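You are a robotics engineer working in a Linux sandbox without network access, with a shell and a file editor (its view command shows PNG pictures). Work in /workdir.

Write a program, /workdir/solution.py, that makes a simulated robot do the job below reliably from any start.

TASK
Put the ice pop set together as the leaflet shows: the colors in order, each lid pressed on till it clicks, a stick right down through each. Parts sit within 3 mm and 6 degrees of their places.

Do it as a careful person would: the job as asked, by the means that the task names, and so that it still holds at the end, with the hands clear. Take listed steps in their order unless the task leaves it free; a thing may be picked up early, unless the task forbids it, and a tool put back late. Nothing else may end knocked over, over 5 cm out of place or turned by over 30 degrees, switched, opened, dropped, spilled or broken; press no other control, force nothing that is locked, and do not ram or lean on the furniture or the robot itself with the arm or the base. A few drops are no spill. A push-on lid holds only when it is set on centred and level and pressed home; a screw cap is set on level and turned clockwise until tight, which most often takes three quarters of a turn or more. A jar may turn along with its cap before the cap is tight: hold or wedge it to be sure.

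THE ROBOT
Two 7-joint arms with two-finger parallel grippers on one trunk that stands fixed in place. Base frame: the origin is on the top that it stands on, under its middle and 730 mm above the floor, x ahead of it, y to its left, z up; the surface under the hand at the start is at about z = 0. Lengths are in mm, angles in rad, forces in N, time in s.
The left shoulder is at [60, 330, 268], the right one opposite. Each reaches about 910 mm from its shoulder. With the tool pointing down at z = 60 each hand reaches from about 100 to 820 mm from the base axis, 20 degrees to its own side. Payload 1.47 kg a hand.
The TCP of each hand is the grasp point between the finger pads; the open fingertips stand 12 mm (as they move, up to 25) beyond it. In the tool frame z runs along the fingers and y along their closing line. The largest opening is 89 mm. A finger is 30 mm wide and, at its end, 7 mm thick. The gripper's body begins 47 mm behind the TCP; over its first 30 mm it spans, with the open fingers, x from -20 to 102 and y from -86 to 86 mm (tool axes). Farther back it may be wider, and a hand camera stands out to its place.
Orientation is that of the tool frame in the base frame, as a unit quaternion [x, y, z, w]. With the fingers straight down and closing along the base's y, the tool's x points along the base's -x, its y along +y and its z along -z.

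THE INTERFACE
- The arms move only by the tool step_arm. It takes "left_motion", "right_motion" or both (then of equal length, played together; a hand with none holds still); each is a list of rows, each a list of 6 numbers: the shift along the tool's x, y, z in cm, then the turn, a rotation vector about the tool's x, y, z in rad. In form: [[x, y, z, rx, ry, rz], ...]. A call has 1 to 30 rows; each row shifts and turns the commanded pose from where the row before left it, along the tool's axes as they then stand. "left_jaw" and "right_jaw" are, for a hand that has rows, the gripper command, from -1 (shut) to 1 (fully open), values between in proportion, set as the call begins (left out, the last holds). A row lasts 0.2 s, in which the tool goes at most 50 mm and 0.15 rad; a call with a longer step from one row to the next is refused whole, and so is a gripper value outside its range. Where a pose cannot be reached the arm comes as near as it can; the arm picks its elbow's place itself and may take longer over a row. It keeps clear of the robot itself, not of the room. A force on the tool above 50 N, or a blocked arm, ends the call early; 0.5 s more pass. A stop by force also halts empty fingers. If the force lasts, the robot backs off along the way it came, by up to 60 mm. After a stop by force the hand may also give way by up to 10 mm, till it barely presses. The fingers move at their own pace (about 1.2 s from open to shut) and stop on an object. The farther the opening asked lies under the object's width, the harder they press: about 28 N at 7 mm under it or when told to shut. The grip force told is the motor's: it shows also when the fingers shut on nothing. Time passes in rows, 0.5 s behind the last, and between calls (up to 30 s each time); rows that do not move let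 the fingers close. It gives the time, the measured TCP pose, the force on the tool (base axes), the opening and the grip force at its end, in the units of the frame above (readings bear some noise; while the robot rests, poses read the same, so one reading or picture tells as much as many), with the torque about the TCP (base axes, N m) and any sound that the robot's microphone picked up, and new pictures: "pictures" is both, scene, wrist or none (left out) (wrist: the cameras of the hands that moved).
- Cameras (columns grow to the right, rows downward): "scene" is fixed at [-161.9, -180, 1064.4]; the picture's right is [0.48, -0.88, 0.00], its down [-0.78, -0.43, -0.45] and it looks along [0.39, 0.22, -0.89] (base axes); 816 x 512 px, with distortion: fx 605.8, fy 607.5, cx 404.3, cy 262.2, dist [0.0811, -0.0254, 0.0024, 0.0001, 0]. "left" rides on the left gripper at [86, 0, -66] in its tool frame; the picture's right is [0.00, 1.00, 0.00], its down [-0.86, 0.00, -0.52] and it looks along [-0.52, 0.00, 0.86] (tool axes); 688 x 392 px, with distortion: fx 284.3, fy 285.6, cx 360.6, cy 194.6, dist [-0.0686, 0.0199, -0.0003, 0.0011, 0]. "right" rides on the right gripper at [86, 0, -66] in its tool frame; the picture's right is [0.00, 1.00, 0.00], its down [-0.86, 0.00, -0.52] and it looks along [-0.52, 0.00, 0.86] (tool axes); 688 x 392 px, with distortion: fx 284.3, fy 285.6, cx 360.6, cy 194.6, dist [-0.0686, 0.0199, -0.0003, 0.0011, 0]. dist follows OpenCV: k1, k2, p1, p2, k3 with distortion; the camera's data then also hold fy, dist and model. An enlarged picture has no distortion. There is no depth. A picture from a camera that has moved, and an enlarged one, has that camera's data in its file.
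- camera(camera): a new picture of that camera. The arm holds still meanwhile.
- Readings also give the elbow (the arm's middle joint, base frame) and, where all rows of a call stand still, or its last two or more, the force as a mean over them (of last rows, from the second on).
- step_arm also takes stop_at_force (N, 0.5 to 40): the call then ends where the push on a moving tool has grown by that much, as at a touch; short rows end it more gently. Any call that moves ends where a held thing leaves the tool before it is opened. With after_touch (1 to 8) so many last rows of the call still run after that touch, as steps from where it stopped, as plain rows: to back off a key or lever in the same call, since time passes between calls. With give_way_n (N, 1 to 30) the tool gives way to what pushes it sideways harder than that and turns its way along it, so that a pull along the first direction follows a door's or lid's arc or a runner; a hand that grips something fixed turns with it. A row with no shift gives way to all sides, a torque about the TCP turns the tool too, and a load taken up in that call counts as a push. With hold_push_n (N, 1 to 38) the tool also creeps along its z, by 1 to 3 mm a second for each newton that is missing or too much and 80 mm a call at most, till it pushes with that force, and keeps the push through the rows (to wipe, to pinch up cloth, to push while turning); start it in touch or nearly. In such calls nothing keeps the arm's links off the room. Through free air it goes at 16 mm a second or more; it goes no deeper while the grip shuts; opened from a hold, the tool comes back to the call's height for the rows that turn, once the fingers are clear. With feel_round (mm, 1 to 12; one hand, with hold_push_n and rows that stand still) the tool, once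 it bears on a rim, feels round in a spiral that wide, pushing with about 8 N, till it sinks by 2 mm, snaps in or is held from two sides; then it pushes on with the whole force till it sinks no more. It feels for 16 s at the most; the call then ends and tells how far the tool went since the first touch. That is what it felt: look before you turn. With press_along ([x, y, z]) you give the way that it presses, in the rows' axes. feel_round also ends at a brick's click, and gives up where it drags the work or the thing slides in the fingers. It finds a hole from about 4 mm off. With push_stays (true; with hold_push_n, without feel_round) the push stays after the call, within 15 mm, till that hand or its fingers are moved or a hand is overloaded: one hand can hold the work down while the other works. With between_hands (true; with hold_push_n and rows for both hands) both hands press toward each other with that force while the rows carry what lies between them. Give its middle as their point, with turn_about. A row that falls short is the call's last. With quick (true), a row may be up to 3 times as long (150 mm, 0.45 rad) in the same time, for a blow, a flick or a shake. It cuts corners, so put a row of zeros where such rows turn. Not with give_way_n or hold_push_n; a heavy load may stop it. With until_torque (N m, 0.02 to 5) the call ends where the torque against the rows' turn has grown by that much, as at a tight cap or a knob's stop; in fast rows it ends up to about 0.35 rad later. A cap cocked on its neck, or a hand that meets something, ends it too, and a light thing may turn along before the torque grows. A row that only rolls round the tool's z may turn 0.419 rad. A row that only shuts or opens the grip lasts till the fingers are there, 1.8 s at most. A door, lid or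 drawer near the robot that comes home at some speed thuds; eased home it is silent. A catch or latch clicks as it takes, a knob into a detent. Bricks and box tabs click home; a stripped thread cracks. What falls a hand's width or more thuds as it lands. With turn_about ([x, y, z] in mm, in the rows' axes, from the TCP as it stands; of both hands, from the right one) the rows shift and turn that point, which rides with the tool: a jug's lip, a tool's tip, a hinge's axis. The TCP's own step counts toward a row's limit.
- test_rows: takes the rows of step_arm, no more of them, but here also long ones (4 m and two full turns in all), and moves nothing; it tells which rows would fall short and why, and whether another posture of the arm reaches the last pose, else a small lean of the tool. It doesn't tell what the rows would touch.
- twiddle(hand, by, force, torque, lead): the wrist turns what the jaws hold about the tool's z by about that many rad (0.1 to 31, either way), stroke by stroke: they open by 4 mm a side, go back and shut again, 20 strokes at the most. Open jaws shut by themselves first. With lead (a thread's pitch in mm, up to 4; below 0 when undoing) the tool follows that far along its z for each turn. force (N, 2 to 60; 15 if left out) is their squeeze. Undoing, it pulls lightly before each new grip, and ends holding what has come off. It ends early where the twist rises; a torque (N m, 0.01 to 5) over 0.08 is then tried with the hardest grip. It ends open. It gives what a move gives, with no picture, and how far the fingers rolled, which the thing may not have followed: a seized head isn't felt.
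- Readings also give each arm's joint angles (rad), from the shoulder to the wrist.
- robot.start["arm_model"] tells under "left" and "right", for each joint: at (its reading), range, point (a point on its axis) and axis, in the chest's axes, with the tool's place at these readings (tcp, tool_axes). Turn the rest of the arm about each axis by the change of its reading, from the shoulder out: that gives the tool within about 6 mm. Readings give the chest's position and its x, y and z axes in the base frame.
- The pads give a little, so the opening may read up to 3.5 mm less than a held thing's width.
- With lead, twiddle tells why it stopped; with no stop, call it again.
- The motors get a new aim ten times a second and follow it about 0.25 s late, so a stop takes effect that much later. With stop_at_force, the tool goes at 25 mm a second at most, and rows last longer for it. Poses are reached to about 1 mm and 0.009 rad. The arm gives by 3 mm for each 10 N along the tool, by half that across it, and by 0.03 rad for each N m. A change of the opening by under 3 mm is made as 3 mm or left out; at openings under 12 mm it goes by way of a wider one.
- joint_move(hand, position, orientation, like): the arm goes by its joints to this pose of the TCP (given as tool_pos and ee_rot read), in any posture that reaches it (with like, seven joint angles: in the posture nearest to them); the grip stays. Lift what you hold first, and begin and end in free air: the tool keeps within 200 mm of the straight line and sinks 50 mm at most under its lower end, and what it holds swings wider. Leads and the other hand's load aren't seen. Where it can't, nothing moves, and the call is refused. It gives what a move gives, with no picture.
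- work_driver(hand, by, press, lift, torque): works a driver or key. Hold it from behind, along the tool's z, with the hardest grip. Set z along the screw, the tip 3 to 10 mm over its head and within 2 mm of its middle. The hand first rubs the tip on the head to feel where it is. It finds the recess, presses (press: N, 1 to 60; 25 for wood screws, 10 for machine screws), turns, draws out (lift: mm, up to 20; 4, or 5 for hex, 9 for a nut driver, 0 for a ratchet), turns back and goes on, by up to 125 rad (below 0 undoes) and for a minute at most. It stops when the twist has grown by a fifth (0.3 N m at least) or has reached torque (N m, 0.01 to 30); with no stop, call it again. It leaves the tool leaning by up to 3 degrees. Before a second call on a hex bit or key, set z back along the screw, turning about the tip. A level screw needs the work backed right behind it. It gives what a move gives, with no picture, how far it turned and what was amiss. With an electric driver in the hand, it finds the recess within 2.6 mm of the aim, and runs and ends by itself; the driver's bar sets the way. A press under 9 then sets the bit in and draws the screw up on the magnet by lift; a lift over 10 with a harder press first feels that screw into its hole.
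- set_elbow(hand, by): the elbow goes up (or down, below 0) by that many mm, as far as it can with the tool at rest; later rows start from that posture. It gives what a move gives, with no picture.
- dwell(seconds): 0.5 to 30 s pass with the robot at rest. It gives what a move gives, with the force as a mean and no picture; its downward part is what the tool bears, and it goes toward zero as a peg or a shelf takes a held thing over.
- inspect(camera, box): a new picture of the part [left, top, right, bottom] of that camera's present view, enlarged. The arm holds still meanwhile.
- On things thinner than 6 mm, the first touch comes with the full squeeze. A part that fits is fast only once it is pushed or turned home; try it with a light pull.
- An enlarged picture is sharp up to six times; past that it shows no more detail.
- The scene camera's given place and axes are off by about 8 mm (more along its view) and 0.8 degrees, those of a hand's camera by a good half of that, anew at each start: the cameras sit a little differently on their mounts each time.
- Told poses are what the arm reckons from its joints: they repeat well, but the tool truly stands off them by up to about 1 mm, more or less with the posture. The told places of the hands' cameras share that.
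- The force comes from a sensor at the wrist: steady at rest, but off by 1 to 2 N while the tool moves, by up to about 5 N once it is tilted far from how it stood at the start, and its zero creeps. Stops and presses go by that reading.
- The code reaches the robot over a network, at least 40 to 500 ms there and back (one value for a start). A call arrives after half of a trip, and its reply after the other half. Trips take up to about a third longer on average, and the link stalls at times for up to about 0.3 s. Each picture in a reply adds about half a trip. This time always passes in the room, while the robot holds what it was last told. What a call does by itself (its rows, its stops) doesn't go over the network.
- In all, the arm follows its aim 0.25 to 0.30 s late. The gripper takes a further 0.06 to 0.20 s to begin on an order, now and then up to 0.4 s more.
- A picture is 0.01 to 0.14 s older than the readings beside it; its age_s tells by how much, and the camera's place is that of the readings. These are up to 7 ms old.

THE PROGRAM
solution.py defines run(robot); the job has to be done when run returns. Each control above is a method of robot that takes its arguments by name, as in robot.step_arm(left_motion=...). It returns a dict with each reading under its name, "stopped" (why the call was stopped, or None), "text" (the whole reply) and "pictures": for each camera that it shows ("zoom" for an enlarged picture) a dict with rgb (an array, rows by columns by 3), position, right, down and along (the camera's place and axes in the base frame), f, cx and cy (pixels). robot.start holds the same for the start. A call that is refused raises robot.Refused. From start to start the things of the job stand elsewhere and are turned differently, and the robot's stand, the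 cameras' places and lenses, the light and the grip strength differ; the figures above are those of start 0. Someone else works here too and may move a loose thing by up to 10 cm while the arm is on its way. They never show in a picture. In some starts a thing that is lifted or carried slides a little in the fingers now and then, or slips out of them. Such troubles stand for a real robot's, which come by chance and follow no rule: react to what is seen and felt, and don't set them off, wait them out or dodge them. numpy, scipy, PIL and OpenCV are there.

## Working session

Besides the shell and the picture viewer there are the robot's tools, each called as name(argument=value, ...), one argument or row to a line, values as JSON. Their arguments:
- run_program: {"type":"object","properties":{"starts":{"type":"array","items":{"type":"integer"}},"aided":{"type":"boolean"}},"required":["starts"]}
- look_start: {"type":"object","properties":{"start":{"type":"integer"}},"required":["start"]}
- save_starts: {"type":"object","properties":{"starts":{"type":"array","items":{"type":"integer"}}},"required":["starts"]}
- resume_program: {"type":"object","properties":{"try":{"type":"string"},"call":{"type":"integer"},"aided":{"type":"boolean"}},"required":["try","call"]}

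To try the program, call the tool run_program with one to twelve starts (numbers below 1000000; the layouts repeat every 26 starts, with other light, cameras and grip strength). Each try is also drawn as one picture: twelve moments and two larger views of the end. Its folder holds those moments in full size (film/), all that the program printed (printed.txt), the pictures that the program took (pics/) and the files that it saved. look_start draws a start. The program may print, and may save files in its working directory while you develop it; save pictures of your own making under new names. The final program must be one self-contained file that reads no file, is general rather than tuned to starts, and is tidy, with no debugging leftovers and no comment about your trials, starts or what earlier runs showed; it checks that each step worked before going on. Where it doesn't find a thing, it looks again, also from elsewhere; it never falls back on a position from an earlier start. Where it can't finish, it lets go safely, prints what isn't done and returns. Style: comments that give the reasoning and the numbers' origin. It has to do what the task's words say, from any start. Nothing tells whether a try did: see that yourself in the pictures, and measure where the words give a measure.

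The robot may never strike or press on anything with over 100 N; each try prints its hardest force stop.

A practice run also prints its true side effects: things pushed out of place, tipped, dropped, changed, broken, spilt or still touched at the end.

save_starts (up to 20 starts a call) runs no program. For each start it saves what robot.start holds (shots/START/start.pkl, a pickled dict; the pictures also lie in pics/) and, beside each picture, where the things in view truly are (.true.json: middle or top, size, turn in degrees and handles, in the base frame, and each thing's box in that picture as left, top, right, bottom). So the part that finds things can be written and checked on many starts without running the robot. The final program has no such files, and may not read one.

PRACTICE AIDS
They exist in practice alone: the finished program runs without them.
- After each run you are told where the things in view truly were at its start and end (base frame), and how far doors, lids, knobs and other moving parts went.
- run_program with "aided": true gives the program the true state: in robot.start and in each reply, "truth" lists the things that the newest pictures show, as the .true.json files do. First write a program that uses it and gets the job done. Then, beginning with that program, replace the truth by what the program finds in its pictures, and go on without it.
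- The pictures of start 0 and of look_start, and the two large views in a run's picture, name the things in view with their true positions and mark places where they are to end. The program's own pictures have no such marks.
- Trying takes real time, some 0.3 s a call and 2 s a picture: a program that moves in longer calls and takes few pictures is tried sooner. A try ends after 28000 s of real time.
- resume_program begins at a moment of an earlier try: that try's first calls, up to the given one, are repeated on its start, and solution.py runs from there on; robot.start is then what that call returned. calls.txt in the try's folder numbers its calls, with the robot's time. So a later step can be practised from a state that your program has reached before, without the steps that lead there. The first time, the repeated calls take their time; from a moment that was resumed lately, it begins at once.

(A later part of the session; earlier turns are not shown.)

```bash
cd /workdir && sed -n 636,690p runs/040_start38/log.txt | cut -c1-200; cat tmp/fs.py; ls runs/040_start38
```

```text
TROUBLE the yellow mold slipped out of the hand
   #454 t=702.2 step_ r [305.7, -121.2, 247.7] F [-0.2, -0.3, 0.3] gap 9.9 q [0.67, -0.52, 0.03, 2.47, 0.02, 1.2, 1.54] {'right_jaw': -0.7747747747747747}  
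   #455 t=703.4 step_ r [305.7, -121.2, 247.7] F [-0.2, -0.3, 0.6] gap 9.9 q [0.67, -0.52, 0.03, 2.47, 0.02, 1.2, 1.54]   
   #456 t=705.5 joint r [447.2, -328.6, 330.5] F [-0.4, -0.1, 0.3] gap 9.9 q [-0.02, -0.31, 0.01, 2.06, 0.01, 1.39, 0.77]   
   #457 t=707.2 joint r [396.3, -613.5, 400.2] F [-0.3, -0.4, 0.3] gap 9.9 q [-0.63, -0.1, -0.07, 1.66, -0.0, 1.58, -0.0]   
   #458 t=709.1 joint l [-35.5, 124.3, 536.1] F [-0.4, 0.2, 0.2] gap 46.8 q [2.09, -0.55, -0.04, 1.6, -0.02, 2.09, 0.97]   
   #459 t=711.0 joint l [163.4, -56.5, 374.9] F [1.0, 0.6, -0.5] gap 46.8 q [1.63, -0.19, -0.01, 1.88, -0.51, 1.62, 1.9]   
   #460 t=712.4 step_ l [163.3, -56.4, 374.9] F [1.0, 0.5, -0.9] gap 9.9 q [1.63, -0.19, -0.01, 1.89, -0.51, 1.62, 1.91] {'left_jaw': -0.7747747747747747}  
   #462 camera left 
   #463 t=716.6 joint l [259.0, -16.7, 375.2] F [-0.6, 0.9, 0.6] gap 9.9 q [1.03, -0.68, 0.02, 2.42, 0.02, 0.86, -0.01]   
   #465 camera left 
   #466 t=720.5 joint l [440.9, -52.1, 375.3] F [-1.1, 0.5, 0.9] gap 9.9 q [0.52, 0.29, 0.04, 1.33, 0.52, 1.65, -1.79]   
   #468 camera left 
free fit 0.57 0.83 [218.3, -149.6, 10.4, 70.2, 70.2, 11.7]
identify yellow mold 0.80 0.83 [218.3, -149.6, 10.4, 57.8, 70.6, 0.0]
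   #469 t=726.3 joint l [112.0, -59.4, 479.0] F [-0.4, -0.2, 0.2] gap 9.9 q [1.17, -0.13, 0.09, 1.46, 0.27, 1.87, -0.9]   
   #470 t=728.2 joint l [-28.9, 121.9, 536.6] F [-0.2, 0.1, -0.1] gap 9.9 q [1.9, -0.55, 0.04, 1.6, 0.02, 2.09, -0.03]   
   #471 t=729.6 joint l [-109.1, 188.7, 540.4] F [0.0, 0.1, 0.0] gap 9.9 q [2.35, -0.56, 0.05, 1.59, 0.02, 2.11, -0.04]   
   #472 t=731.9 joint r [460.2, -333.5, 333.0] F [0.1, -0.5, 0.0] gap 9.9 q [-0.1, -0.11, 0.02, 1.83, 0.11, 1.61, -1.32]   
   #473 t=734.2 joint r [329.7, -102.7, 278.3] F [-0.1, -0.6, 0.4] gap 9.9 q [0.52, -0.12, 0.02, 2.01, 0.22, 1.63, -2.63]   
   #475 inspect right [271, 83, 428, 173]
   #476 t=738.2 joint r [243.0, -71.8, 289.8] F [0.0, -0.3, 0.3] gap 9.9 q [0.94, -0.56, 0.01, 2.37, 0.01, 1.33, -0.8]   
   #478 inspect right [272, 93, 434, 185]
   #479 t=742.8 joint r [166.2, -102.4, 277.8] F [-0.6, -0.6, 0.6] gap 9.9 q [1.46, -0.92, 0.05, 2.67, -0.4, 1.36, 1.57]   
   #481 inspect right [289, 93, 452, 186]
   #482 t=745.7 joint r [254.3, -132.5, 289.7] F [-0.1, -0.3, 0.7] gap 9.9 q [0.74, -0.71, 0.04, 2.47, 0.02, 1.38, 2.17]   
   #484 inspect right [278, 70, 463, 175]
free fit 0.35 0.79 [218.9, -149.3, 12.0, 56.0, 71.7, -2.0]
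identify yellow mold 0.83 0.79 [218.9, -149.3, 12.0, 58.1, 71.7, -0.0]
CHECKPOINT 484 yellow mold t 746.8 cpu 121
PLAN yellow mold left tilt 0 width 43 cost 55.95 relay [248.0, -97.8, 41.1, -123.8, 10.9, -165.5] [183.2, -163.2, 31.1, -45.0, 0.0, 180.0]
   #485 t=755.6 step_ l [-109.0, 188.4, 540.3] F [-0.1, 0.1, -0.1] gap 58.3 q [2.35, -0.56, 0.04, 1.59, 0.02, 2.11, -0.04] {'left_jaw': 0.3288288288288288}  
vantage [0.0, 0.0, 0.0] 0.85 26.74
   #486 t=757.9 joint r [348.9, -366.1, 346.1] F [-0.4, -0.1, 0.2] gap 9.9 q [-0.16, -0.64, 0.02, 2.26, 0.01, 1.51, 1.09]   
   #487 t=759.9 joint r [209.7, -590.7, 400.0] F [-0.1, -0.4, 0.3] gap 9.9 q [-1.02, -0.56, -0.02, 2.06, -0.01, 1.64, 0.01]   
   #488 t=761.9 joint l [65.7, 103.7, 536.0] F [-0.2, 0.1, 0.0] gap 58.3 q [1.49, -0.55, 0.02, 1.6, 0.02, 2.09, -0.35]   
   #489 t=763.4 joint l [177.9, -66.6, 361.9] F [0.2, -0.1, -0.5] gap 58.9 q [1.4, -0.24, 0.0, 1.92, -0.22, 1.44, -0.47]   
   #490 t=765.1 joint l [247.2, -98.0, 142.6] F [0.3, 0.6, -0.4] gap 58.3 q [1.29, 0.06, -0.02, 2.27, -0.44, 0.78, -0.6]   
   #492 inspect left [228, 5, 569, 199]
measure yellow mold share 0.98 pose [218.6, -148.6, 11.9, 57.9, 71.7, -0.0] change [0.4, 0.3, -0.1, -0.3, 0.0, -0.0]
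      fit picture 63
   #493 t=767.1 joint l [247.1, -98.0, 142.6] F [0.3, 0.6, -0.3] gap 58.3 q [1.29, 0.06, -0.02, 2.27, -0.44, 0.77, -0.6]   
test_rows every row is in reach
   #495 t=768.8 step_ l [248.5, -97.1, 92.5] F [0.4, 0.4, -0.1] gap 58.9 q [1.28, 0.16, -0.03, 2.3, -0.51, 0.65, -0.54]   
   #496 inspect left [174, 24, 597, 265]
measure yellow mold share 0.99 pose [219.0, -148.6, 12.0, 58.0, 71.7, 0.0] change [0.3, -0.2, 0.0, 0.1, 0.0, 0.0]
      fit picture 64
   #497 t=770.0 step_ l [248.5, -97.1, 92.3] F [-0.1, 0.6, 1.0] gap 58.9 q [1.28, 0.16, -0.03, 2.31, -0.51, 0.65, -0.54] {'stop_at_force': 5.0} stopped in row 3 (left hand): the force on the tool chan
TROUBLE the fingers met something on their way down to the yellow mold
   #498 t=771.0 step_ l [248.6, -97.1, 92.3] F [-0.2, 0.6, 1.1] gap 58.9 q [1.28, 0.16, -0.03, 2.31, -0.51, 0.65, -0.54] {'left_jaw': 0.3265765765765767}  
   #499 t=773.6 step_ l [248.5, -96.4, 141.8] F [0.5, 0.5, -0.5] gap 58.9 q [1.26, 0.06, -0.0, 2.27, -0.44, 0.78, -0.62]   
CHECKPOINT 499 yellow mold t 773.6 cpu 124
PLAN yellow mold left tilt 0 width 43 cost 73.32 relay [248.3, -97.2, 41.1, 56.0, -10.9, 165.5] [163.8, -150.0, 31.1, -0.0, 0.0, 180.0]
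   #500 t=776.9 step_ l [248.5, -96.5, 141.8] F [0.4, 0.3, -0.4] gap 58.9 q [1.26, 0.06, -0.0, 2.27, -0.44, 0.78, -0.62] {'left_jaw': 0.3288288288288288}  
vantage [-50.0, 0.0, 0.0] 0.78 26.73
import sys,cv2,numpy as np
run=sys.argv[1]; ims=[cv2.imread(f'/workdir/runs/{run}/fits/{int(n):03d}.jpg') for n in sys.argv[2:]]
cols=2 if len(ims)<=6 else 3
W=1376//cols; ims=[cv2.resize(i,(W,int(W*392/688)),interpolation=cv2.INTER_AREA) for i in ims]
while len(ims)%cols: ims.append(ims[0]*0)
cv2.imwrite('/workdir/tmp/a.png',np.vstack([np.hstack(ims[i:i+cols]) for i in range(0,len(ims),cols)]))
calls.txt
cases
cp_068.pkl
cp_098.pkl
cp_123.pkl
cp_156.pkl
cp_212.pkl
cp_236.pkl
cp_260.pkl
cp_287.pkl
cp_341.pkl
cp_371.pkl
cp_403.pkl
cp_431.pkl
cp_484.pkl
cp_499.pkl
cp_511.pkl
cp_528.pkl
cp_539.pkl
cp_566.pkl
cp_596.pkl
cp_607.pkl
cp_618.pkl
cp_634.pkl
cp_645.pkl
cp_661.pkl
cp_674.pkl
cp_690.pkl
film
film.png
fits
log.txt
pics
printed.txt
solution.py
survey.pkl
```

```bash
cd /workdir && cat src/a_geometry.py
```

```text
"""Puts the ice pop set together: stands, rack plate, molds, lids, sticks, as on the leaflet.

Everything is found by fitting models of the parts to the hand cameras' pictures. The two arms
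disagree by a millimetre or more, so the hand that carries a part also measures its seat.
Lengths are in mm, angles in degrees (joint angles in rad), poses are 4 x 4 matrices.
"""
import collections
import contextlib
import copy
import functools
import itertools

import cv2
import numpy as np
from scipy import ndimage
from scipy.sparse.csgraph import dijkstra
from scipy.spatial.transform import Rotation

HANDS = ("left", "right")
UP = np.array([0.0, 0.0, 1.0])


class Trouble(Exception):
    """A step did not work; the message says which."""


class Blocked(Trouble):
    """An arm did not get where it was sent."""


class Refusal(Blocked):
    """The robot would not take a call; nothing has moved."""


class Misfit(Trouble):
    """A part, still in the hand, did not go home."""


class Missing(Trouble):
    """A thing is not where it was last seen."""

    def __init__(self, thing, how="is not where it was"):
        super().__init__(f"the {thing.name} {how}")
        self.thing = thing


class Dropped(Missing):
    """A part has left the hand."""


# ---------------------------------------------------------------------------------------------
# Frames
# ---------------------------------------------------------------------------------------------

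def frame(at=(0, 0, 0), yaw=0.0, pitch=0.0, roll=0.0):
    pose = np.eye(4)
    pose[:3, :3] = Rotation.from_euler("ZYX", [yaw, pitch, roll], degrees=True).as_matrix()
    pose[:3, 3] = at
    return pose


def screw(step):
    """The pose of six numbers: a shift and a rotation vector."""
    pose = np.eye(4)
    pose[:3, :3] = Rotation.from_rotvec(step[3:], degrees=True).as_matrix()
    pose[:3, 3] = step[:3]
    return pose


def inverse(pose):
    return np.linalg.inv(pose)


def carry(pose, points):
    return np.asarray(points, float) @ pose[:3, :3].T + pose[:3, 3]


def shifted(pose, by):
    return frame(by) @ pose


def yaw_of(pose):
    """Where the pose heads. Its y tells that, for y stays level when a part tips over."""
    return np.degrees(np.arctan2(-pose[0, 1], pose[1, 1]))


def lean_of(pose):
    """The angle between the pose's z and straight up."""
    return np.degrees(np.arccos(np.clip(pose[2, 2], -1, 1)))


def distance(a, b):
    return np.linalg.norm(a[:3, 3] - b[:3, 3])


def angle_between(a, b):
    return np.degrees(Rotation.from_matrix(a[:3, :3].T @ b[:3, :3]).magnitude())


def wrapped(angle, period=360.0):
    return (angle + period / 2) % period - period / 2


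def unit(vectors):
    return vectors / np.maximum(np.linalg.norm(vectors, axis=-1, keepdims=True), 1e-9)


def tool_down(at, yaw=0.0, tilt=0.0):
    """Fingers down. At yaw 0 the camera is on the -x side; at tilt 31 it looks straight down."""
    return frame(at, yaw, 180.0 + tilt)


# ---------------------------------------------------------------------------------------------
# Shapes: unions of convex pieces, for outlines in pictures and for clearance
# ---------------------------------------------------------------------------------------------

class Piece:
    """A convex piece: its corners, and what encloses it: a box of these half sizes, grown
    sideways by radius and then to all sides by padding."""

    def __init__(self, corners, middle, half, radius=0.0, padding=0.0):
        self.corners = np.array(corners, float)
        self.middle = np.array(middle, float)
        self.size = np.array([*half, radius, padding], float)


def box(x, y, z):
    spans = np.array([x, y, z], float)
    return Piece(list(itertools.product(*spans)), spans.mean(1), abs(np.diff(spans))[:, 0] / 2)


def ring(radius, z, centre=(0, 0), count=40):
    turn = np.arange(count) * 2 * np.pi / count
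    return np.c_[centre[0] + radius * np.cos(turn), centre[1] + radius * np.sin(turn),
                 np.full(count, float(z))]


def lathe(*profile, centre=(0, 0)):
    """A turned piece from a convex profile of (radius, z)."""
    radii, heights = np.array(profile, float).T
    return Piece(np.vstack([ring(r, z, centre) for r, z in profile]),
                 (*centre, (heights.min() + heights.max()) / 2),
                 (0, 0, np.ptp(heights) / 2), radii.max())


def outline(x, y, z):
    """A level rectangle, counter-clockwise from above."""
    return np.array([[x[0], y[0], z], [x[1], y[0], z], [x[1], y[1], z], [x[0], y[1], z]], float)


class Shape:
    """pieces make the silhouette; marks are (paint, loop): level loops of edges inside it,
    with that paint to their left as seen from above; holes are loops that one sees through.
    The paint "any" stands for a change of colour either way."""

    def __init__(self, pieces, marks=(), holes=(), period=0.0, silhouette="own", blind=None, lit=None,
                 solid=None):
        self.pieces, self.marks, self.holes = pieces, marks, holes
        self.solid = solid or pieces    # what is in the way, where that is less than the pieces
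        self.period = period            # it looks the same after this turn; 0 if it is round
        self.silhouette = silhouette    # the paint within the silhouette; None if it is of no use
        self.blind = blind              # tells which edge points cannot be trusted
        self.lit = lit                  # the part of it that shows its paint even in the shade
        self.corners = np.vstack([piece.corners for piece in pieces])
        self.low, self.high = self.corners.min(0), self.corners.max(0)
        self.middle = (self.low + self.high) / 2
        self.radius = np.linalg.norm(self.corners - self.middle, axis=1).max()

    def lying(self, lean):
        """Its pose on the table, with its middle over the origin, when it leans so toward +x."""
        pose = frame(pitch=lean)
        return shifted(pose, -np.r_[carry(pose, self.middle)[:2], carry(pose, self.corners)[:, 2].min()])


class Thing:
    """A part or a piece of the room."""

    def __init__(self, name, shape, paint=None, pose=None):
        self.name, self.shape, self.paint, self.pose = name, shape, paint, pose
        self.grip = None        # its pose in the tool while a hand holds it
        self.base = None        # the tray or block that it stands in
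        self.offset = None      # its pose in that base, while the base is looked for
        self.former = None      # its pose before it was picked up or missed
        self.seated = False

    def at(self, pose):
        return Thing(self.name, self.shape, self.paint, pose)

    @property
    def middle(self):
        return carry(self.pose, self.shape.middle)


def capsule(start, end, radius):
    """A thing with round ends between two points."""
    length = np.linalg.norm(np.subtract(end, start))
    ball = [(radius * np.cos(a), radius * np.sin(a)) for a in np.radians([0, 40, 75])]
    corners = [ring(r, z, count=10) for r, h in ball for z in (-h, length + h)]
    corners += [ring(radius, z, count=10) for z in np.arange(60, length, 60)]
    pose = frame(start)
    pose[:3, :3] = Rotation.align_vectors([np.subtract(end, start)], [UP])[0].as_matrix()
    piece = Piece(np.vstack(corners), (0, 0, length / 2), (0, 0, length / 2), padding=radius)
    return Thing("robot", Shape([piece]), pose=pose)


class Solids:
    """The prisms round the pieces of some things; tells how far points are from them."""

    def __init__(self, things):
        self.things = things
        pieces = [(thing.pose, piece) for thing in things for piece in thing.shape.solid]
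        self.poses = np.array([pose for pose, _ in pieces]).reshape(-1, 4, 4)
        self.middles = np.array([carry(pose, piece.middle) for pose, piece in pieces]).reshape(-1, 3)
        self.sizes = np.array([piece.size for _, piece in pieces]).reshape(-1, 5)
        halves = self.sizes[:, :3] + self.sizes[:, 3:4] * (1, 1, 0) + self.sizes[:, 4:]
        self.extents = (abs(self.poses[:, :3, :3]) @ halves[..., None])[..., 0]

    def distance(self, points, within=60.0):
        """Distances beyond within are told as within; inside a prism they are below zero."""
        flat = points.reshape(-1, 3)
        nearest = np.full(len(flat), float(within))
        columns = np.ascontiguousarray(flat.T)
        lows, highs = self.middles - self.extents - within, self.middles + self.extents + within
        for k in np.flatnonzero((lows < flat.max(0)).all(1) & (highs > flat.min(0)).all(1)):
            near = np.flatnonzero(((columns > lows[k, :, None]) & (columns < highs[k, :, None])).all(0))
            x, y, z = (abs((flat[near] - self.middles[k]) @ self.poses[k, :3, :3]) - self.sizes[k, :3]).T
            side = (np.hypot(np.maximum(x, 0), np.maximum(y, 0))
                    + np.minimum(np.maximum(x, y), 0) - self.sizes[k, 3])
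            gap = (np.hypot(np.maximum(side, 0), np.maximum(z, 0))
                   + np.minimum(np.maximum(side, z), 0) - self.sizes[k, 4])
            nearest[near] = np.minimum(nearest[near], gap)
        return nearest.reshape(points.shape[:-1])

    def hide(self, points, eye, step=4.0, margin=1.5):
        """Whether the way from each point to the eye is blocked, or nearly so."""
        if not len(points):
            return np.zeros(0, bool)
        ways = eye - points
        lengths = np.linalg.norm(ways, axis=1)[:, None]
        along = np.minimum(np.arange(step + 1, lengths.max(), step), lengths - 20) / lengths
        return (self.distance(points[:, None] + along[..., None] * ways[:, None], margin + 2) < margin).any(1)


# The parts' sizes come from enlarged pictures of them, taken from several sides. Each has its
# origin in the middle of its underside. The tray's white strip is on its -y side, so along its
# +x the colours follow as the leaflet's view from above shows them.
COLOURS = ("red", "orange", "yellow", "green", "purple")
PITCH = 50.0                    # between the molds
SOCKET_X, PEG_Y = 138.0, 17.0   # the stands' places in the tray, their pegs' places on them
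TRAY_FLOOR, SOCKET_TOP = 4.0, 18.0
STAND_TOP, PEG_TOP = 68.0, 82.0
PLATE_TOP = 10.0
COLLAR_UNDERSIDE, COLLAR_TOP, MOLD_TOP = 62.0, 66.0, 80.0
LID_DECK, LID_TOP = 12.0, 24.0
STICK_LENGTH, STICK_PITCH = 135.0, 36.0
BLOCK_TOP, BLOCK_HOLE_FLOOR = 30.0, 5.0

STRIP = outline((-100, 100), (-45.5, -33.5), TRAY_FLOOR + 0.4)
STRIP_AND_LABELS = Shape([box((-160, 160), (-50, -33), (0, 12))])
SOCKETS = [box((x - 13.5, x + 13.5), (-31.5, 31.5), (TRAY_FLOOR, SOCKET_TOP)) for x in (-SOCKET_X, SOCKET_X)]
TRAY = Shape([box((-160, 160), (-50, 50), (0, 12))] + SOCKETS,
             marks=[("white", STRIP)], holes=[STRIP], period=360,
             solid=[box((-160, 160), (-50, 50), (0, TRAY_FLOOR))] + SOCKETS
             + [box((-160, 160), (side * 46, side * 50), (0, 12)) for side in (-1, 1)]
             + [box((side * 156, side * 160), (-50, 50), (0, 12)) for side in (-1, 1)],
             # The rim may hide the strip's outer edge, and white labels cover the wall beside it.
             blind=lambda p: (p[:, 1] < -43) & (p[:, 2] < 11) & ((p[:, 2] > 1) | (abs(p[:, 0]) > 96)))
STAND = Shape([box((-10, 10), (-28, 28), (0, 16)), box((-6, 6), (-28, 28), (16, STAND_TOP))]
              + [lathe((3.5, STAND_TOP), (3.5, 80.8), (2.3, PEG_TOP), centre=(0, y))
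                 for y in (-PEG_Y, PEG_Y)],
              # In the shade its white sides take the colour of whatever they face.
              marks=[("any", outline((-5.9, 5.9), (-27.9, 27.9), STAND_TOP)),
                     ("any", outline((-9.9, 9.9), (-27.9, 27.9), 16))]
              + [("any", ring(2.3, PEG_TOP, (0, y), 16)) for y in (-PEG_Y, PEG_Y)],
              period=180, silhouette="any", lit=Shape([box((-6, 6), (-28, 28), (STAND_TOP, STAND_TOP + 1))]))
PLATE_HOLES = ([ring(18.23, PLATE_TOP, (PITCH * i, 0))[::-1] for i in range(-2, 3)]
               + [ring(4.2, PLATE_TOP, (x, y), 16)[::-1]
                  for x in (-SOCKET_X, SOCKET_X) for y in (-PEG_Y, PEG_Y)])
PLATE = Shape([box((-150, 150), (-28, 28), (0, PLATE_TOP))],
              marks=[("white", loop) for loop in
                     PLATE_HOLES + [outline((-150, 150), (-28.1, 28.1), PLATE_TOP)]],
              holes=PLATE_HOLES[:5], period=180, silhouette=None)
MOLD = Shape([lathe((13.2, 0), (18.15, COLLAR_UNDERSIDE)),
              lathe((21.5, COLLAR_UNDERSIDE), (21.5, COLLAR_TOP)),
              lathe((18.5, COLLAR_TOP), (18.5, 79), (17.5, MOLD_TOP))],
             marks=[("light", ring(14.95, MOLD_TOP)[::-1])])
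LID = Shape([lathe((22.15, 0), (22.15, LID_DECK)), lathe((8, LID_DECK), (8, LID_TOP))],
            marks=[("light", ring(3.5, 22, count=20)[::-1])])
STICK = Shape([lathe((2.4, 0), (3, 0.6), (3, STICK_LENGTH - 0.6), (2.4, STICK_LENGTH))],
              silhouette="any")
BLOCK = Shape([box((-93, 93), (-30, 30), (0, BLOCK_TOP))], period=180)
# The leaflet lies on a wedge, 420 wide and 303 up its slope, which leans toward its frame's +x.
BOARD_LEAN = 30.0
BOARD = Shape([Piece([(x, y, z) for y in (-210, 210) for x, z in ((0, 0), (0, 303), (170, 98))],
                     (85, 0, 151.5), (85, 210, 151.5))], period=360, silhouette="any",
              lit=Shape([box((0, 1), (-210, 210), (0, 303))]))

# The leans at which a fallen part comes to rest on the table, as follows from its shape: a stand on
# its foot and top, a mold on its base and collar, a lid on its deck and chimney; or upside down.
FALLEN = {STAND: [94.4], PLATE: [], MOLD: [82.4, 180], LID: [140, 180], STICK: [90]}


def restated(shape, pose, reverse=False):
    """The same place, told so that a round part's y is level. A stick or the plate is the same
    end for end; it is told with its z upward, or with reverse the other way round."""
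    if shape in (STICK, PLATE) and (lean_of(pose) > 90) != reverse:
        pose = pose @ frame(2 * shape.middle, roll=180)
    if not shape.period and 3 < lean_of(pose) < 177:
        pose = frame(pose[:3, 3], np.degrees(np.arctan2(pose[1, 2], pose[0, 2])), lean_of(pose))
    return pose


def fingertip_reach(gap):
    """How far the fingertips stand beyond the TCP: they swing on links 55 mm long."""
    return np.sqrt(55.0 ** 2 - (gap / 2 - 9.0) ** 2) - 30.0


def finger_shape(gap):
    """Pads, their backs, knuckles and links, in the tool frame."""
    tip = fingertip_reach(gap)
    return Shape([box((-wide, wide), (side * (gap / 2 + inner), side * (gap / 2 + outer)),
                      (tip - start, tip - end))
                  for side in (-1, 1) for wide, inner, outer, start, end in
                  ((15, 0, 7, 40, 0), (10, 5, 12, 45, 14), (13, 0, 17, 58, 39),
                   (13, -4, 32, 75, 53))])
```

```bash
cd /workdir && python tmp/fs.py 040_start38 63 64 65 66; cat tmp/off.py; cat tmp/t32.py; sed -n 688,748p runs/040_start38/log.txt | grep "stop_at\|PLAN" | cut -c1-200
```

```text
# offline workplace from a checkpoint
exec(open('/workdir/tmp/dev.py').read())
def offline(path,cls=None):
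    S=pickle.load(open(path,'rb'))
    class R:
        class Refused(Exception): pass
        start=dict(S['start'])
    R.start.update(S['readings'])
    w=(cls or Assembly)(R); w.sides=S['sides']
    for t,(n,p,s) in zip(w.things,S['things']): t.pose,t.seated=p,s
    for t,(b,f) in zip(w.things,S.get('more',[])): t.base,t.former=b and w.things[b],f
    w.stands=[w.things[k] for k in S['stands']]; w.floor=85
    d=os.path.dirname(path)
    for a,m in zip(w.arms,S['mounts']):
        a.mount=m; a.view=View(loadpic(sorted(glob.glob(d+'/pics/*_%s.png'%a.hand))[-1]),m,10)
    return w
def P(p): return np.round(np.r_[p[:3,3],Rotation.from_matrix(p[:3,:3]).as_euler('ZYX',degrees=True)]).astype(int).tolist()
exec(open('/workdir/tmp/simplan.py').read().split("if __name__")[0])
w=offline(sorted(glob.glob('/workdir/runs/039_start32/cp_*'))[-1])
s=[s for s in w.stands if not s.seated][0]; print(P(s.pose),s.middle)
for arm in w.arms:
  for g in GRIPS[STAND]:
    if g.lean!=FALLEN[STAND][0]: continue
    for turn in (0,180):
      tool=s.pose@frame(yaw=turn)@g.tool
      if not (tool[2,2]<-.3 and abs(tool[2,1])<.35): continue
      j,r=w.reach(arm,[shifted(tool,h*UP) for h in (0,15,50,100)])
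      room=w.room(arm,g.width+SPARE,[s],floor=0.)
      print(arm.hand,g.tilt,g.pinch[2],turn,P(tool),r.astype(int),room.clearance(j,True).round(),j[0].round(1))
print([(round(p.cost),p.arm.hand,p.grip.tilt,p.grip.pinch[2]) for p in w.ways_to(s,s.pose)])
print(w.arms[1].kinematics.low,w.arms[1].kinematics.high)
PLAN yellow mold left tilt 0 width 43 cost 73.32 relay [248.3, -97.2, 41.1, 56.0, -10.9, 165.5] [163.8, -150.0, 31.1, -0.0, 0.0, 180.0]
   #509 t=789.5 step_ l [248.0, -98.8, 92.1] F [0.3, 0.4, 0.2] gap 58.9 q [1.32, 0.17, -0.07, 2.3, -0.5, 0.65, 2.6] {'stop_at_force': 5.0} stopped in row 3 (left hand): the force on the tool changed b
PLAN yellow mold right tilt 0 width 43 cost 78.59 relay [247.6, -98.1, 41.1, -124.1, 10.9, -165.5] [184.9, -161.4, 30.8, -43.0, 0.3, 165.1]
   #525 t=812.9 step_ r [248.7, -98.2, 91.8] F [-0.9, -1.2, 1.7] gap 59.2 q [0.96, -0.44, 0.03, 2.96, -0.53, 0.5, -2.67] {'stop_at_force': 5.0} stopped in row 2 (right hand): the force on the tool cha
   #526 t=813.9 step_ r [248.6, -98.1, 91.8] F [-1.2, -1.2, 1.6] gap 59.2 q [0.96, -0.44, 0.03, 2.96, -0.52, 0.5, -2.67] {'stop_at_force': 5.0} stopped in row 2 (right hand): the force on the tool cha
PLAN yellow mold right tilt 0 width 43 cost 94.04 relay [247.8, -98.0, 41.1, 56.3, -10.9, 165.5] [184.9, -161.4, 30.8, 137.0, -0.3, -165.1]
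   #537 t=830.6 step_ r [248.9, -96.6, 91.9] F [-1.6, -1.0, 2.2] gap 59.2 q [0.89, -0.44, 0.1, 2.97, -0.49, 0.47, 0.46] {'stop_at_force': 5.0} stopped in row 2 (right hand): the force on the tool chan
```

View /workdir/tmp/a.png

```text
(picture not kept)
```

```bash
cd /workdir && cat src/e_arms.py
```

```text
# ---------------------------------------------------------------------------------------------
# The arms: kinematics, clearance and ways through the room
# ---------------------------------------------------------------------------------------------

JOINT_MARGIN = 0.06     # rad kept from each joint's ends, so that small corrections still fit
ROOM_MARGIN = 14.0      # what the arm's links keep from everything, over what the fingers keep
TRAVEL_MARGIN = 28.0    # on long moves, which the robot does not follow exactly

# The stand between the arms: the camera mast's bracket, its foot and its leaning pole.
MAST = [Thing("robot", Shape([box((-130, 74), (-29, 29), (55, 97)), lathe((50, 0), (50, 60))]),
              pose=np.eye(4)),
        capsule((5, 0, 95), (-270, 0, 950), 28)]
# An arm's foot, column and shoulder, and the plugs at its back.
COLUMN = Shape([lathe((64, 0), (64, 14)), lathe((50, 14), (50, 200)), lathe((85, 200), (85, 325)),
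                box((-100, -40), (-32, 32), (10, 60))])
# The robot keeps a hand out of this much of its own column, as test_rows tells, and about 30 mm
# from the other arm.
GUARD = Shape([lathe((70, 0), (70, 112), centre=(14, 0)), lathe((66, 112), (66, 330), centre=(6, 0)),
               COLUMN.pieces[-1]])
ARM_MARGIN = 30.0
KEEP_OUT = Shape(GUARD.pieces + [lathe((85 + ARM_MARGIN, 185), (85 + ARM_MARGIN, 345))])


def hand_balls(gap):
    """(x, y, z, radius) of balls that fill the hand, in the tool frame. All but the fingers
    are made larger than they are by part of the room's margin."""
    tip, half = fingertip_reach(gap), gap / 2
    balls = []
    for side in (-1, 1):
        balls += [(x, side * (half + 3.5), tip - back, 3.5)
                  for x in (-11.5, -4, 4, 11.5) for back in (3.5, 11, 19, 28)]
        balls += [(x, side * (half + 6), tip - back, 7) for x in (-6, 6) for back in (22, 34)]
        balls += [(0, side * (half + 6), tip - 48, 16), (0, side * (half + 16), tip - 64, 20),
                  (0, side * max(half + 16, 45), -66, 26), (0, side * 34, -88, 36)]
    balls += [(0, 0, -70, 26), (-18, 0, -108, 44), (0, 0, -150, 50), (0, 0, -195, 52),
              (86, 0, -67, 24), (72, 0, -98, 22), (50, 0, -128, 24)]
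    return np.array(balls, float)


def load_balls(shape, grip):
    """Balls that fill a held part, in the tool frame."""
    balls = []
    for piece in shape.pieces:
        half = piece.size[:3] + piece.size[3] * np.array([1, 1, 0])
        radius = max(half.min(), 8.0) if piece.size[3] == 0 else piece.size[3]
        spans = np.maximum(half - radius, 0)
        axes = [np.linspace(-span, span, 1 + int(np.ceil(2 * span / max(1.5 * radius, 15))))
                for span in spans]
        balls += [(*carry(grip, piece.middle + offset), radius) for offset in itertools.product(*axes)]
    return np.array(balls)


class Kinematics:
    """One arm's joints, for many postures at once."""

    # Balls that fill the arm, as the scene camera shows it: each lies that share of the way between
    # two points of the skeleton, that far out along the elbow's axis, and has that radius.
    BALLS = ((0, 1, 0.4, 0, 80), (0, 1, 0.7, 0, 55), (2, 3, 0, 0, 50), (2, 3, 0, 70, 50), (2, 3, 0.5, 80, 42),
             (2, 3, 1, 70, 48), (2, 3, 1, 0, 55), (3, 4, 0.33, 0, 60), (3, 4, 0.67, 0, 65), (4, 5, 0, 0, 62),
             (4, 5, 1, 0, 55))

    def __init__(self, start, hand):
        model = start["arm_model"][hand]
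        chest = frame(start["chest position"])
        chest[:3, :3] = np.array(start["chest axes"]).T
        self.zero = np.array(model["at"])
        self.low, self.high = np.array(model["range"]).T + [[JOINT_MARGIN], [-JOINT_MARGIN]]
        self.points = carry(chest, model["point"])
        self.axes = unit(np.array(model["axis"]) @ chest[:3, :3].T)
        tool = frame(model["tcp"])
        tool[:3, :3] = Rotation.from_matrix(np.array(model["tool_axes"]).T).as_matrix()
        self.tool = chest @ tool
        self.shoulder = self.points[0]
        foot = frame(self.shoulder - 268 * UP)
        self.column, self.guard, self.keep_out = (Thing("robot", shape, pose=foot)
                                                  for shape in (COLUMN, GUARD, KEEP_OUT))

    def forward(self, joints):
        """The tool's poses, and the joints' points and axes, for rows of joint angles."""
        joints = np.atleast_2d(joints)
        turn, shift = np.tile(np.eye(3), (len(joints), 1, 1)), np.zeros((len(joints), 3))
        points, axes = [], []
        for point, axis, angle in zip(self.points, self.axes, (joints - self.zero).T):
            points.append(turn @ point + shift)
            axes.append(turn @ axis)
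            cross = np.cross(np.eye(3), axis)
            turn = turn @ (np.eye(3) + np.sin(angle)[:, None, None] * cross
                           + (1 - np.cos(angle))[:, None, None] * (cross @ cross))
            shift = points[-1] - turn @ point
        poses = np.tile(np.eye(4), (len(joints), 1, 1))
        poses[:, :3, :3], poses[:, :3, 3] = turn, shift
        return poses @ self.tool, np.stack(points, 1), np.stack(axes, 1)

    def solve(self, targets):
        """Joint angles for tool poses, elbow up and in the arm's own upright plane, and whether
        each is reached within the joints' ranges."""
        targets = np.array(targets).reshape(-1, 4, 4)
        wrists = targets[:, :3, 3] - 247 * targets[:, :3, 2] - self.shoulder
        joints = np.tile([0, 0.1, 0, 1.8, 0, 1.2, 0], (len(targets), 1))
        joints[:, 0] = np.arctan2(wrists[:, 1], wrists[:, 0]) * np.sign(self.axes[0, 2])
        poses, _, axes = self.forward(joints)
        roll = poses[:, :3, :3].transpose(0, 2, 1) @ targets[:, :3, :3]
        joints[:, 6] = (np.arctan2(roll[:, 1, 0] - roll[:, 0, 1], roll[:, 0, 0] + roll[:, 1, 1])
                        * np.sign((axes[:, 6] * poses[:, :3, 2]).sum(1)))
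        free = [0, 1, 3, 4, 5, 6]
        busy = np.arange(len(targets))
        for _ in range(25):
            poses, points, axes = self.forward(joints[busy])
            error = np.c_[(targets[busy, :3, 3] - poses[:, :3, 3]) / 300,
                          np.cross(poses[:, :3, :3], targets[busy, :3, :3], axis=1).sum(2) / 2]
            slope = np.concatenate([np.cross(axes, poses[:, None, :3, 3] - points) / 300, axes], 2)[:, free]
            step = np.linalg.solve(slope @ slope.transpose(0, 2, 1) + 1e-3 * np.eye(6),
                                   slope @ error[..., None])[..., 0]
            joints[np.ix_(busy, free)] += step / np.maximum(abs(step).max(1, keepdims=True) / 0.4, 1)
            busy = busy[abs(error).max(1) > 5e-4]
            if not len(busy):
                break
        joints[:, [0, 6]] = wrapped(joints[:, [0, 6]], 2 * np.pi)
        reached = ((joints > self.low) & (joints < self.high)).all(1) & (joints[:, 3] > 0.55)   # not stretched out
        reached[busy] = False
        return joints, reached

    def skeleton(self, joints):
        """Tool poses, the line from the shoulder over the elbow to the flange, and the direction
        in which the elbow's housing stands out."""
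        poses, points, axes = self.forward(joints)
        away = unit(((points[:, 4] - points[:, 3]) * axes[:, 4]).sum(1, keepdims=True) * axes[:, 4])
        line = np.stack([points[:, 1], points[:, 2], points[:, 3], points[:, 4] - 250 * away,
                         points[:, 4], poses[:, :3, 3] - 235 * poses[:, :3, 2]], 1)
        return poses, line, -np.sign(self.axes[0, 2]) * axes[:, 3]

    def links(self, joints, keep_out=False):
        """The arm as things, or the space that the other arm has to leave to it. The last three
        are its wrist and hand."""
        (pose,), (line,), (out,) = self.skeleton(joints)
        body, camera, tcp = carry(pose, [(0, 0, -60), (86, 0, -67), (0, 0, 0)])
        links = [(line[0], line[1], 80), (line[2] + 35 * out, line[3] + 35 * out, 85), (line[3], line[4], 65),
                 (line[4], line[5], 62), (line[5], body, 75), (camera, tcp, 35)]
        return ([self.keep_out if keep_out else self.column]
                + [capsule(start, end, radius + keep_out * ARM_MARGIN / 2) for start, end, radius in links])


class Room:
    """What one arm has to keep clear of, with the hand open by gap and these balls as its load.
    The hand also keeps above the level floor."""

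    def __init__(self, kinematics, things, walls, gap, load=(), floor=0.0):
        self.kinematics, self.walls, self.floor = kinematics, walls, floor
        self.solids, self.column, self.guard = Solids(things), Solids([kinematics.column]), Solids([kinematics.guard])
        self.balls = np.vstack([hand_balls(gap), np.reshape(load, (-1, 4))])
        self.loaded = np.arange(len(self.balls)) >= len(hand_balls(gap))

    def clearance(self, joints, grasping=False):
        """The least distance in each posture. Grasping fingers may come close to what is below them."""
        kin = self.kinematics
        poses, line, out = kin.skeleton(joints)
        hand = self.balls[:, :3] @ poses[:, :3, :3].transpose(0, 2, 1) + poses[:, None, :3, 3]
        arm = np.stack([line[:, a] + share * (line[:, b] - line[:, a]) + aside * out
                        for a, b, share, aside, _ in kin.BALLS], 1)
        centres = np.concatenate([arm, hand], 1)
        radii = np.r_[[ball[4] + ROOM_MARGIN for ball in kin.BALLS], self.balls[:, 3]]
        gaps, tips = np.empty(centres.shape[:2]), grasping & (radii < 10)
        for group in (radii > 30, radii <= 30):
            gaps[:, group] = self.solids.distance((centres + 3 * tips[:, None] * UP)[:, group], radii[group].max() + 40)
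        gaps -= radii
        for normal, place in self.walls:
            gaps = np.minimum(gaps, place - ROOM_MARGIN - centres @ normal - radii)
        height = centres[..., 2] - radii
        height[:, len(kin.BALLS):] -= self.floor
        gaps = np.minimum(gaps, np.where(tips & (height > 0.5), np.inf, height))
        upper = line[:, 1:2] - line[:, :1]
        share = np.clip(((hand - line[:, :1]) * upper).sum(2) / (upper ** 2).sum(2), 0, 1)
        own = np.minimum(np.linalg.norm(hand - line[:, :1] - share[..., None] * upper, axis=2) - 60,
                         np.where(self.loaded, self.column.distance(hand, 100), self.guard.distance(hand, 100)))
        return np.minimum(np.minimum(gaps.min(1), (own - self.balls[:, 3]).min(1)), 40.0)

    def way(self, start, goal, margin, attempt):
        """Postures to pass on the way from start to goal, each reached from the last by turning
        the joints evenly; None if there is no such way. It is the shortest way through a net
        of postures above and around the two, whose links are tested as they are needed."""
        kin = self.kinematics
        ends = self.clearance([start, goal])
        targets = []
        for pose in kin.forward([start, goal])[0]:
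            outward = unit((pose[:3, 3] - kin.shoulder) * (1, 1, 0))
            targets += [shifted(pose, rise * UP + out * outward)
                        for rise in (0, 60, 130, 220) for out in (0, -70, 70) if rise or out]
        near, reached = kin.solve(targets)
        nodes = [start, goal, *near[reached]]
        # Between them the fingers point down, 220 to 400 mm out from the shoulder and 300 to 540 up.
        # Later attempts add postures drawn by lot, which also lead round the two ends.
        swings = np.linspace(start[0] + start[2], goal[0], 5)
        folds = ((-0.65, 2.3), (-0.25, 2.1), (-0.4, 1.85), (-0.55, 1.6))
        grid = [(swing, *fold, roll) for swing, fold, roll in
                itertools.product(swings, folds, np.linspace(start[6], goal[6], 3))]
        lot = np.random.default_rng(attempt)
        grid += list(lot.uniform((swings.min() - 0.6, -0.8, 1.4, min(start[6], goal[6]) - 0.5),
                                 (swings.max() + 0.6, 0.1, 2.9, max(start[6], goal[6]) + 0.5),
                                 (150 * bool(attempt), 4)))
        nodes += [np.clip((swing, lift, 0, bend, 0, np.pi - lift - bend, roll), kin.low, kin.high)
                  for swing, lift, bend, roll in grid]
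        nodes = np.array(nodes)
        # Counting long links dearer than their length keeps the tests on those likely to be free.
        lengths = np.linalg.norm((nodes[:, None] - nodes) * (1, 1, 0.7, 0.8, 0.4, 0.4, 0.25), axis=2)
        lengths = lengths ** (1.7 if attempt else 1) + 0.25
        if attempt > 1:
            lengths[0, 1] = np.inf
        tight = 2 + np.flatnonzero(self.clearance(nodes[2:]) < min(margin, ends.min()))
        lengths[tight] = lengths[:, tight] = np.inf
        tested = set()
        for _ in range(700 if attempt else 150):
            costs, before = dijkstra(np.where(np.isfinite(lengths), lengths, 0), indices=0,
                                     return_predecessors=True)
            if not np.isfinite(costs[1]):
                return None
            chain = [1]
            while chain[0]:
                chain.insert(0, before[chain[0]])
            for a, b in zip(chain, chain[1:]):
                if (a, b) not in tested:
                    share = np.linspace(0, 1, 6 + int(abs(nodes[b] - nodes[a]).max() / 0.06))
                    postures = nodes[a] + share[:, None] * (nodes[b] - nodes[a])
                    # Near its two ends the way may be as tight as they are.
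                    places = kin.forward(np.vstack([start, goal, postures]))[0][:, :3, 3]
                    away = np.linalg.norm(places[2:, None] - places[:2], axis=2)
                    need = np.minimum((ends - 3 + 0.1 * away).min(1), margin)
                    if (self.clearance(postures) < need).any():
                        lengths[a, b] = np.inf
                        break
                    tested.add((a, b))
            else:
                return list(nodes[chain[1:]])
        return None
```

```bash
cd /workdir && grep -n "PLAN\|TROUBLE\|identify\|Error\|Blocked" runs/040_start37/log.txt | cut -c1-200 | tail -32; ls runs/040_start37/fits | tail -3
```

```text
902:TROUBLE in place the red lid does not go into its place
917:TROUBLE the red lid does not go into its place
945:identify red lid 0.83 0.98 [385.4, -31.5, 0.0, -0.0, -0.0, -0.0]
959:identify red lid 0.83 0.61 [383.6, -31.4, 0.0, 0.5, 0.0, -0.0]
961:PLAN red lid left tilt 0 width 16 cost 0.07  [383.6, -31.4, 37.5, -44.5, 0.0, 180.0] [255.0, -145.0, 128.5, -80.9, 0.0, 180.0]
1022:PLAN orange lid right tilt 0 width 16 cost 1.86  [328.7, -504.8, 37.5, -30.0, 0.0, -180.0] [246.3, -97.9, 128.5, 98.5, -0.0, 180.0]
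1050:TROUBLE INJECT 301 -121 162
1053:TROUBLE the orange lid slipped out of the hand
1073:identify orange lid 0.82 0.79 [317.3, -117.1, 24.0, -166.4, -0.0, -180.0]
1083:identify orange lid 0.84 0.53 [315.2, -118.1, 20.8, -153.0, 5.9, -180.0]
1085:PLAN orange lid left tilt 0 width 44.30 cost 43.03 relay [323.7, -116.5, 26.7, 13.1, 34.3, -178.2] [380.0, -33.9, 33.3, 90.0, 0.0, 180.0]
1107:TROUBLE the orange lid is not where it was
1119:identify orange lid 0.82 0.82 [317.9, -117.9, 24.0, 166.3, -0.0, -180.0]
1134:identify orange lid 0.84 0.50 [315.5, -117.8, 20.3, 172.8, 2.6, -179.1]
1136:PLAN orange lid left tilt 0 width 44.30 cost 43.44 relay [324.4, -116.4, 25.7, -173.4, -37.7, -178.1] [380.0, -33.9, 33.3, -90.0, 0.0, 180.0]
1177:TROUBLE in place the orange lid does not go into its place
1193:TROUBLE in place the orange lid does not go into its place
1210:TROUBLE the orange lid does not go into its place
1237:identify orange lid 0.82 1.00 [374.7, -31.4, 0.0, -0.0, 0.0, -0.0]
1251:identify orange lid 0.85 0.69 [373.0, -31.9, 0.0, -0.2, -0.0, 0.0]
1253:PLAN orange lid right tilt 0 width 16 cost 1.35  [373.0, -31.9, 37.5, -75.2, 0.0, -180.0] [246.3, -97.2, 128.5, -81.5, 0.0, 180.0]
1307:PLAN yellow lid right tilt -23 width 16 cost 21.34 relay [208.6, -412.9, 41.4, -30.0, 23.0, -180.0] [79.2, -121.4, 41.4, 60.0, 23.0, 180.0]
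1350:PLAN yellow lid left tilt 0 width 16 cost 1.66  [80.2, -120.2, 37.5, -45.3, -0.0, 180.0] [238.1, -47.4, 128.5, -82.1, -0.0, -180.0]
1413:PLAN green lid left tilt 15 width 16 cost 7.73 relay [249.0, -334.8, 40.5, -120.0, -15.0, -180.0] [412.3, -183.9, 40.5, -60.0, -15.0, 180.0]
1449:PLAN green lid left tilt 0 width 16 cost 1.97  [410.7, -180.3, 37.5, -60.3, 0.0, 180.0] [231.4, 1.5, 128.5, -81.7, 0.0, 180.0]
1469:TROUBLE INJECT 280 -24 167
1472:TROUBLE the green lid slipped out of the hand
1490:identify green lid 0.54 0.42 [265.2, -51.4, 23.5, -177.2, 40.0, 180.0]
1500:identify green lid 0.69 0.77 [273.4, -56.8, 29.6, -47.7, 69.1, -180.0]
1502:PLAN purple lid right tilt 0 width 16 cost 7.09  [321.5, -367.6, 37.5, -165.0, -0.0, -180.0] [224.1, 51.0, 128.5, -81.1, 0.0, 180.0]
1575:    raise Blocked(f"no hand can take the {parts[0].name} to its place")
1576:<run_path>.Blocked: no hand can take the green lid to its place
142.jpg
143.jpg
144.jpg
```

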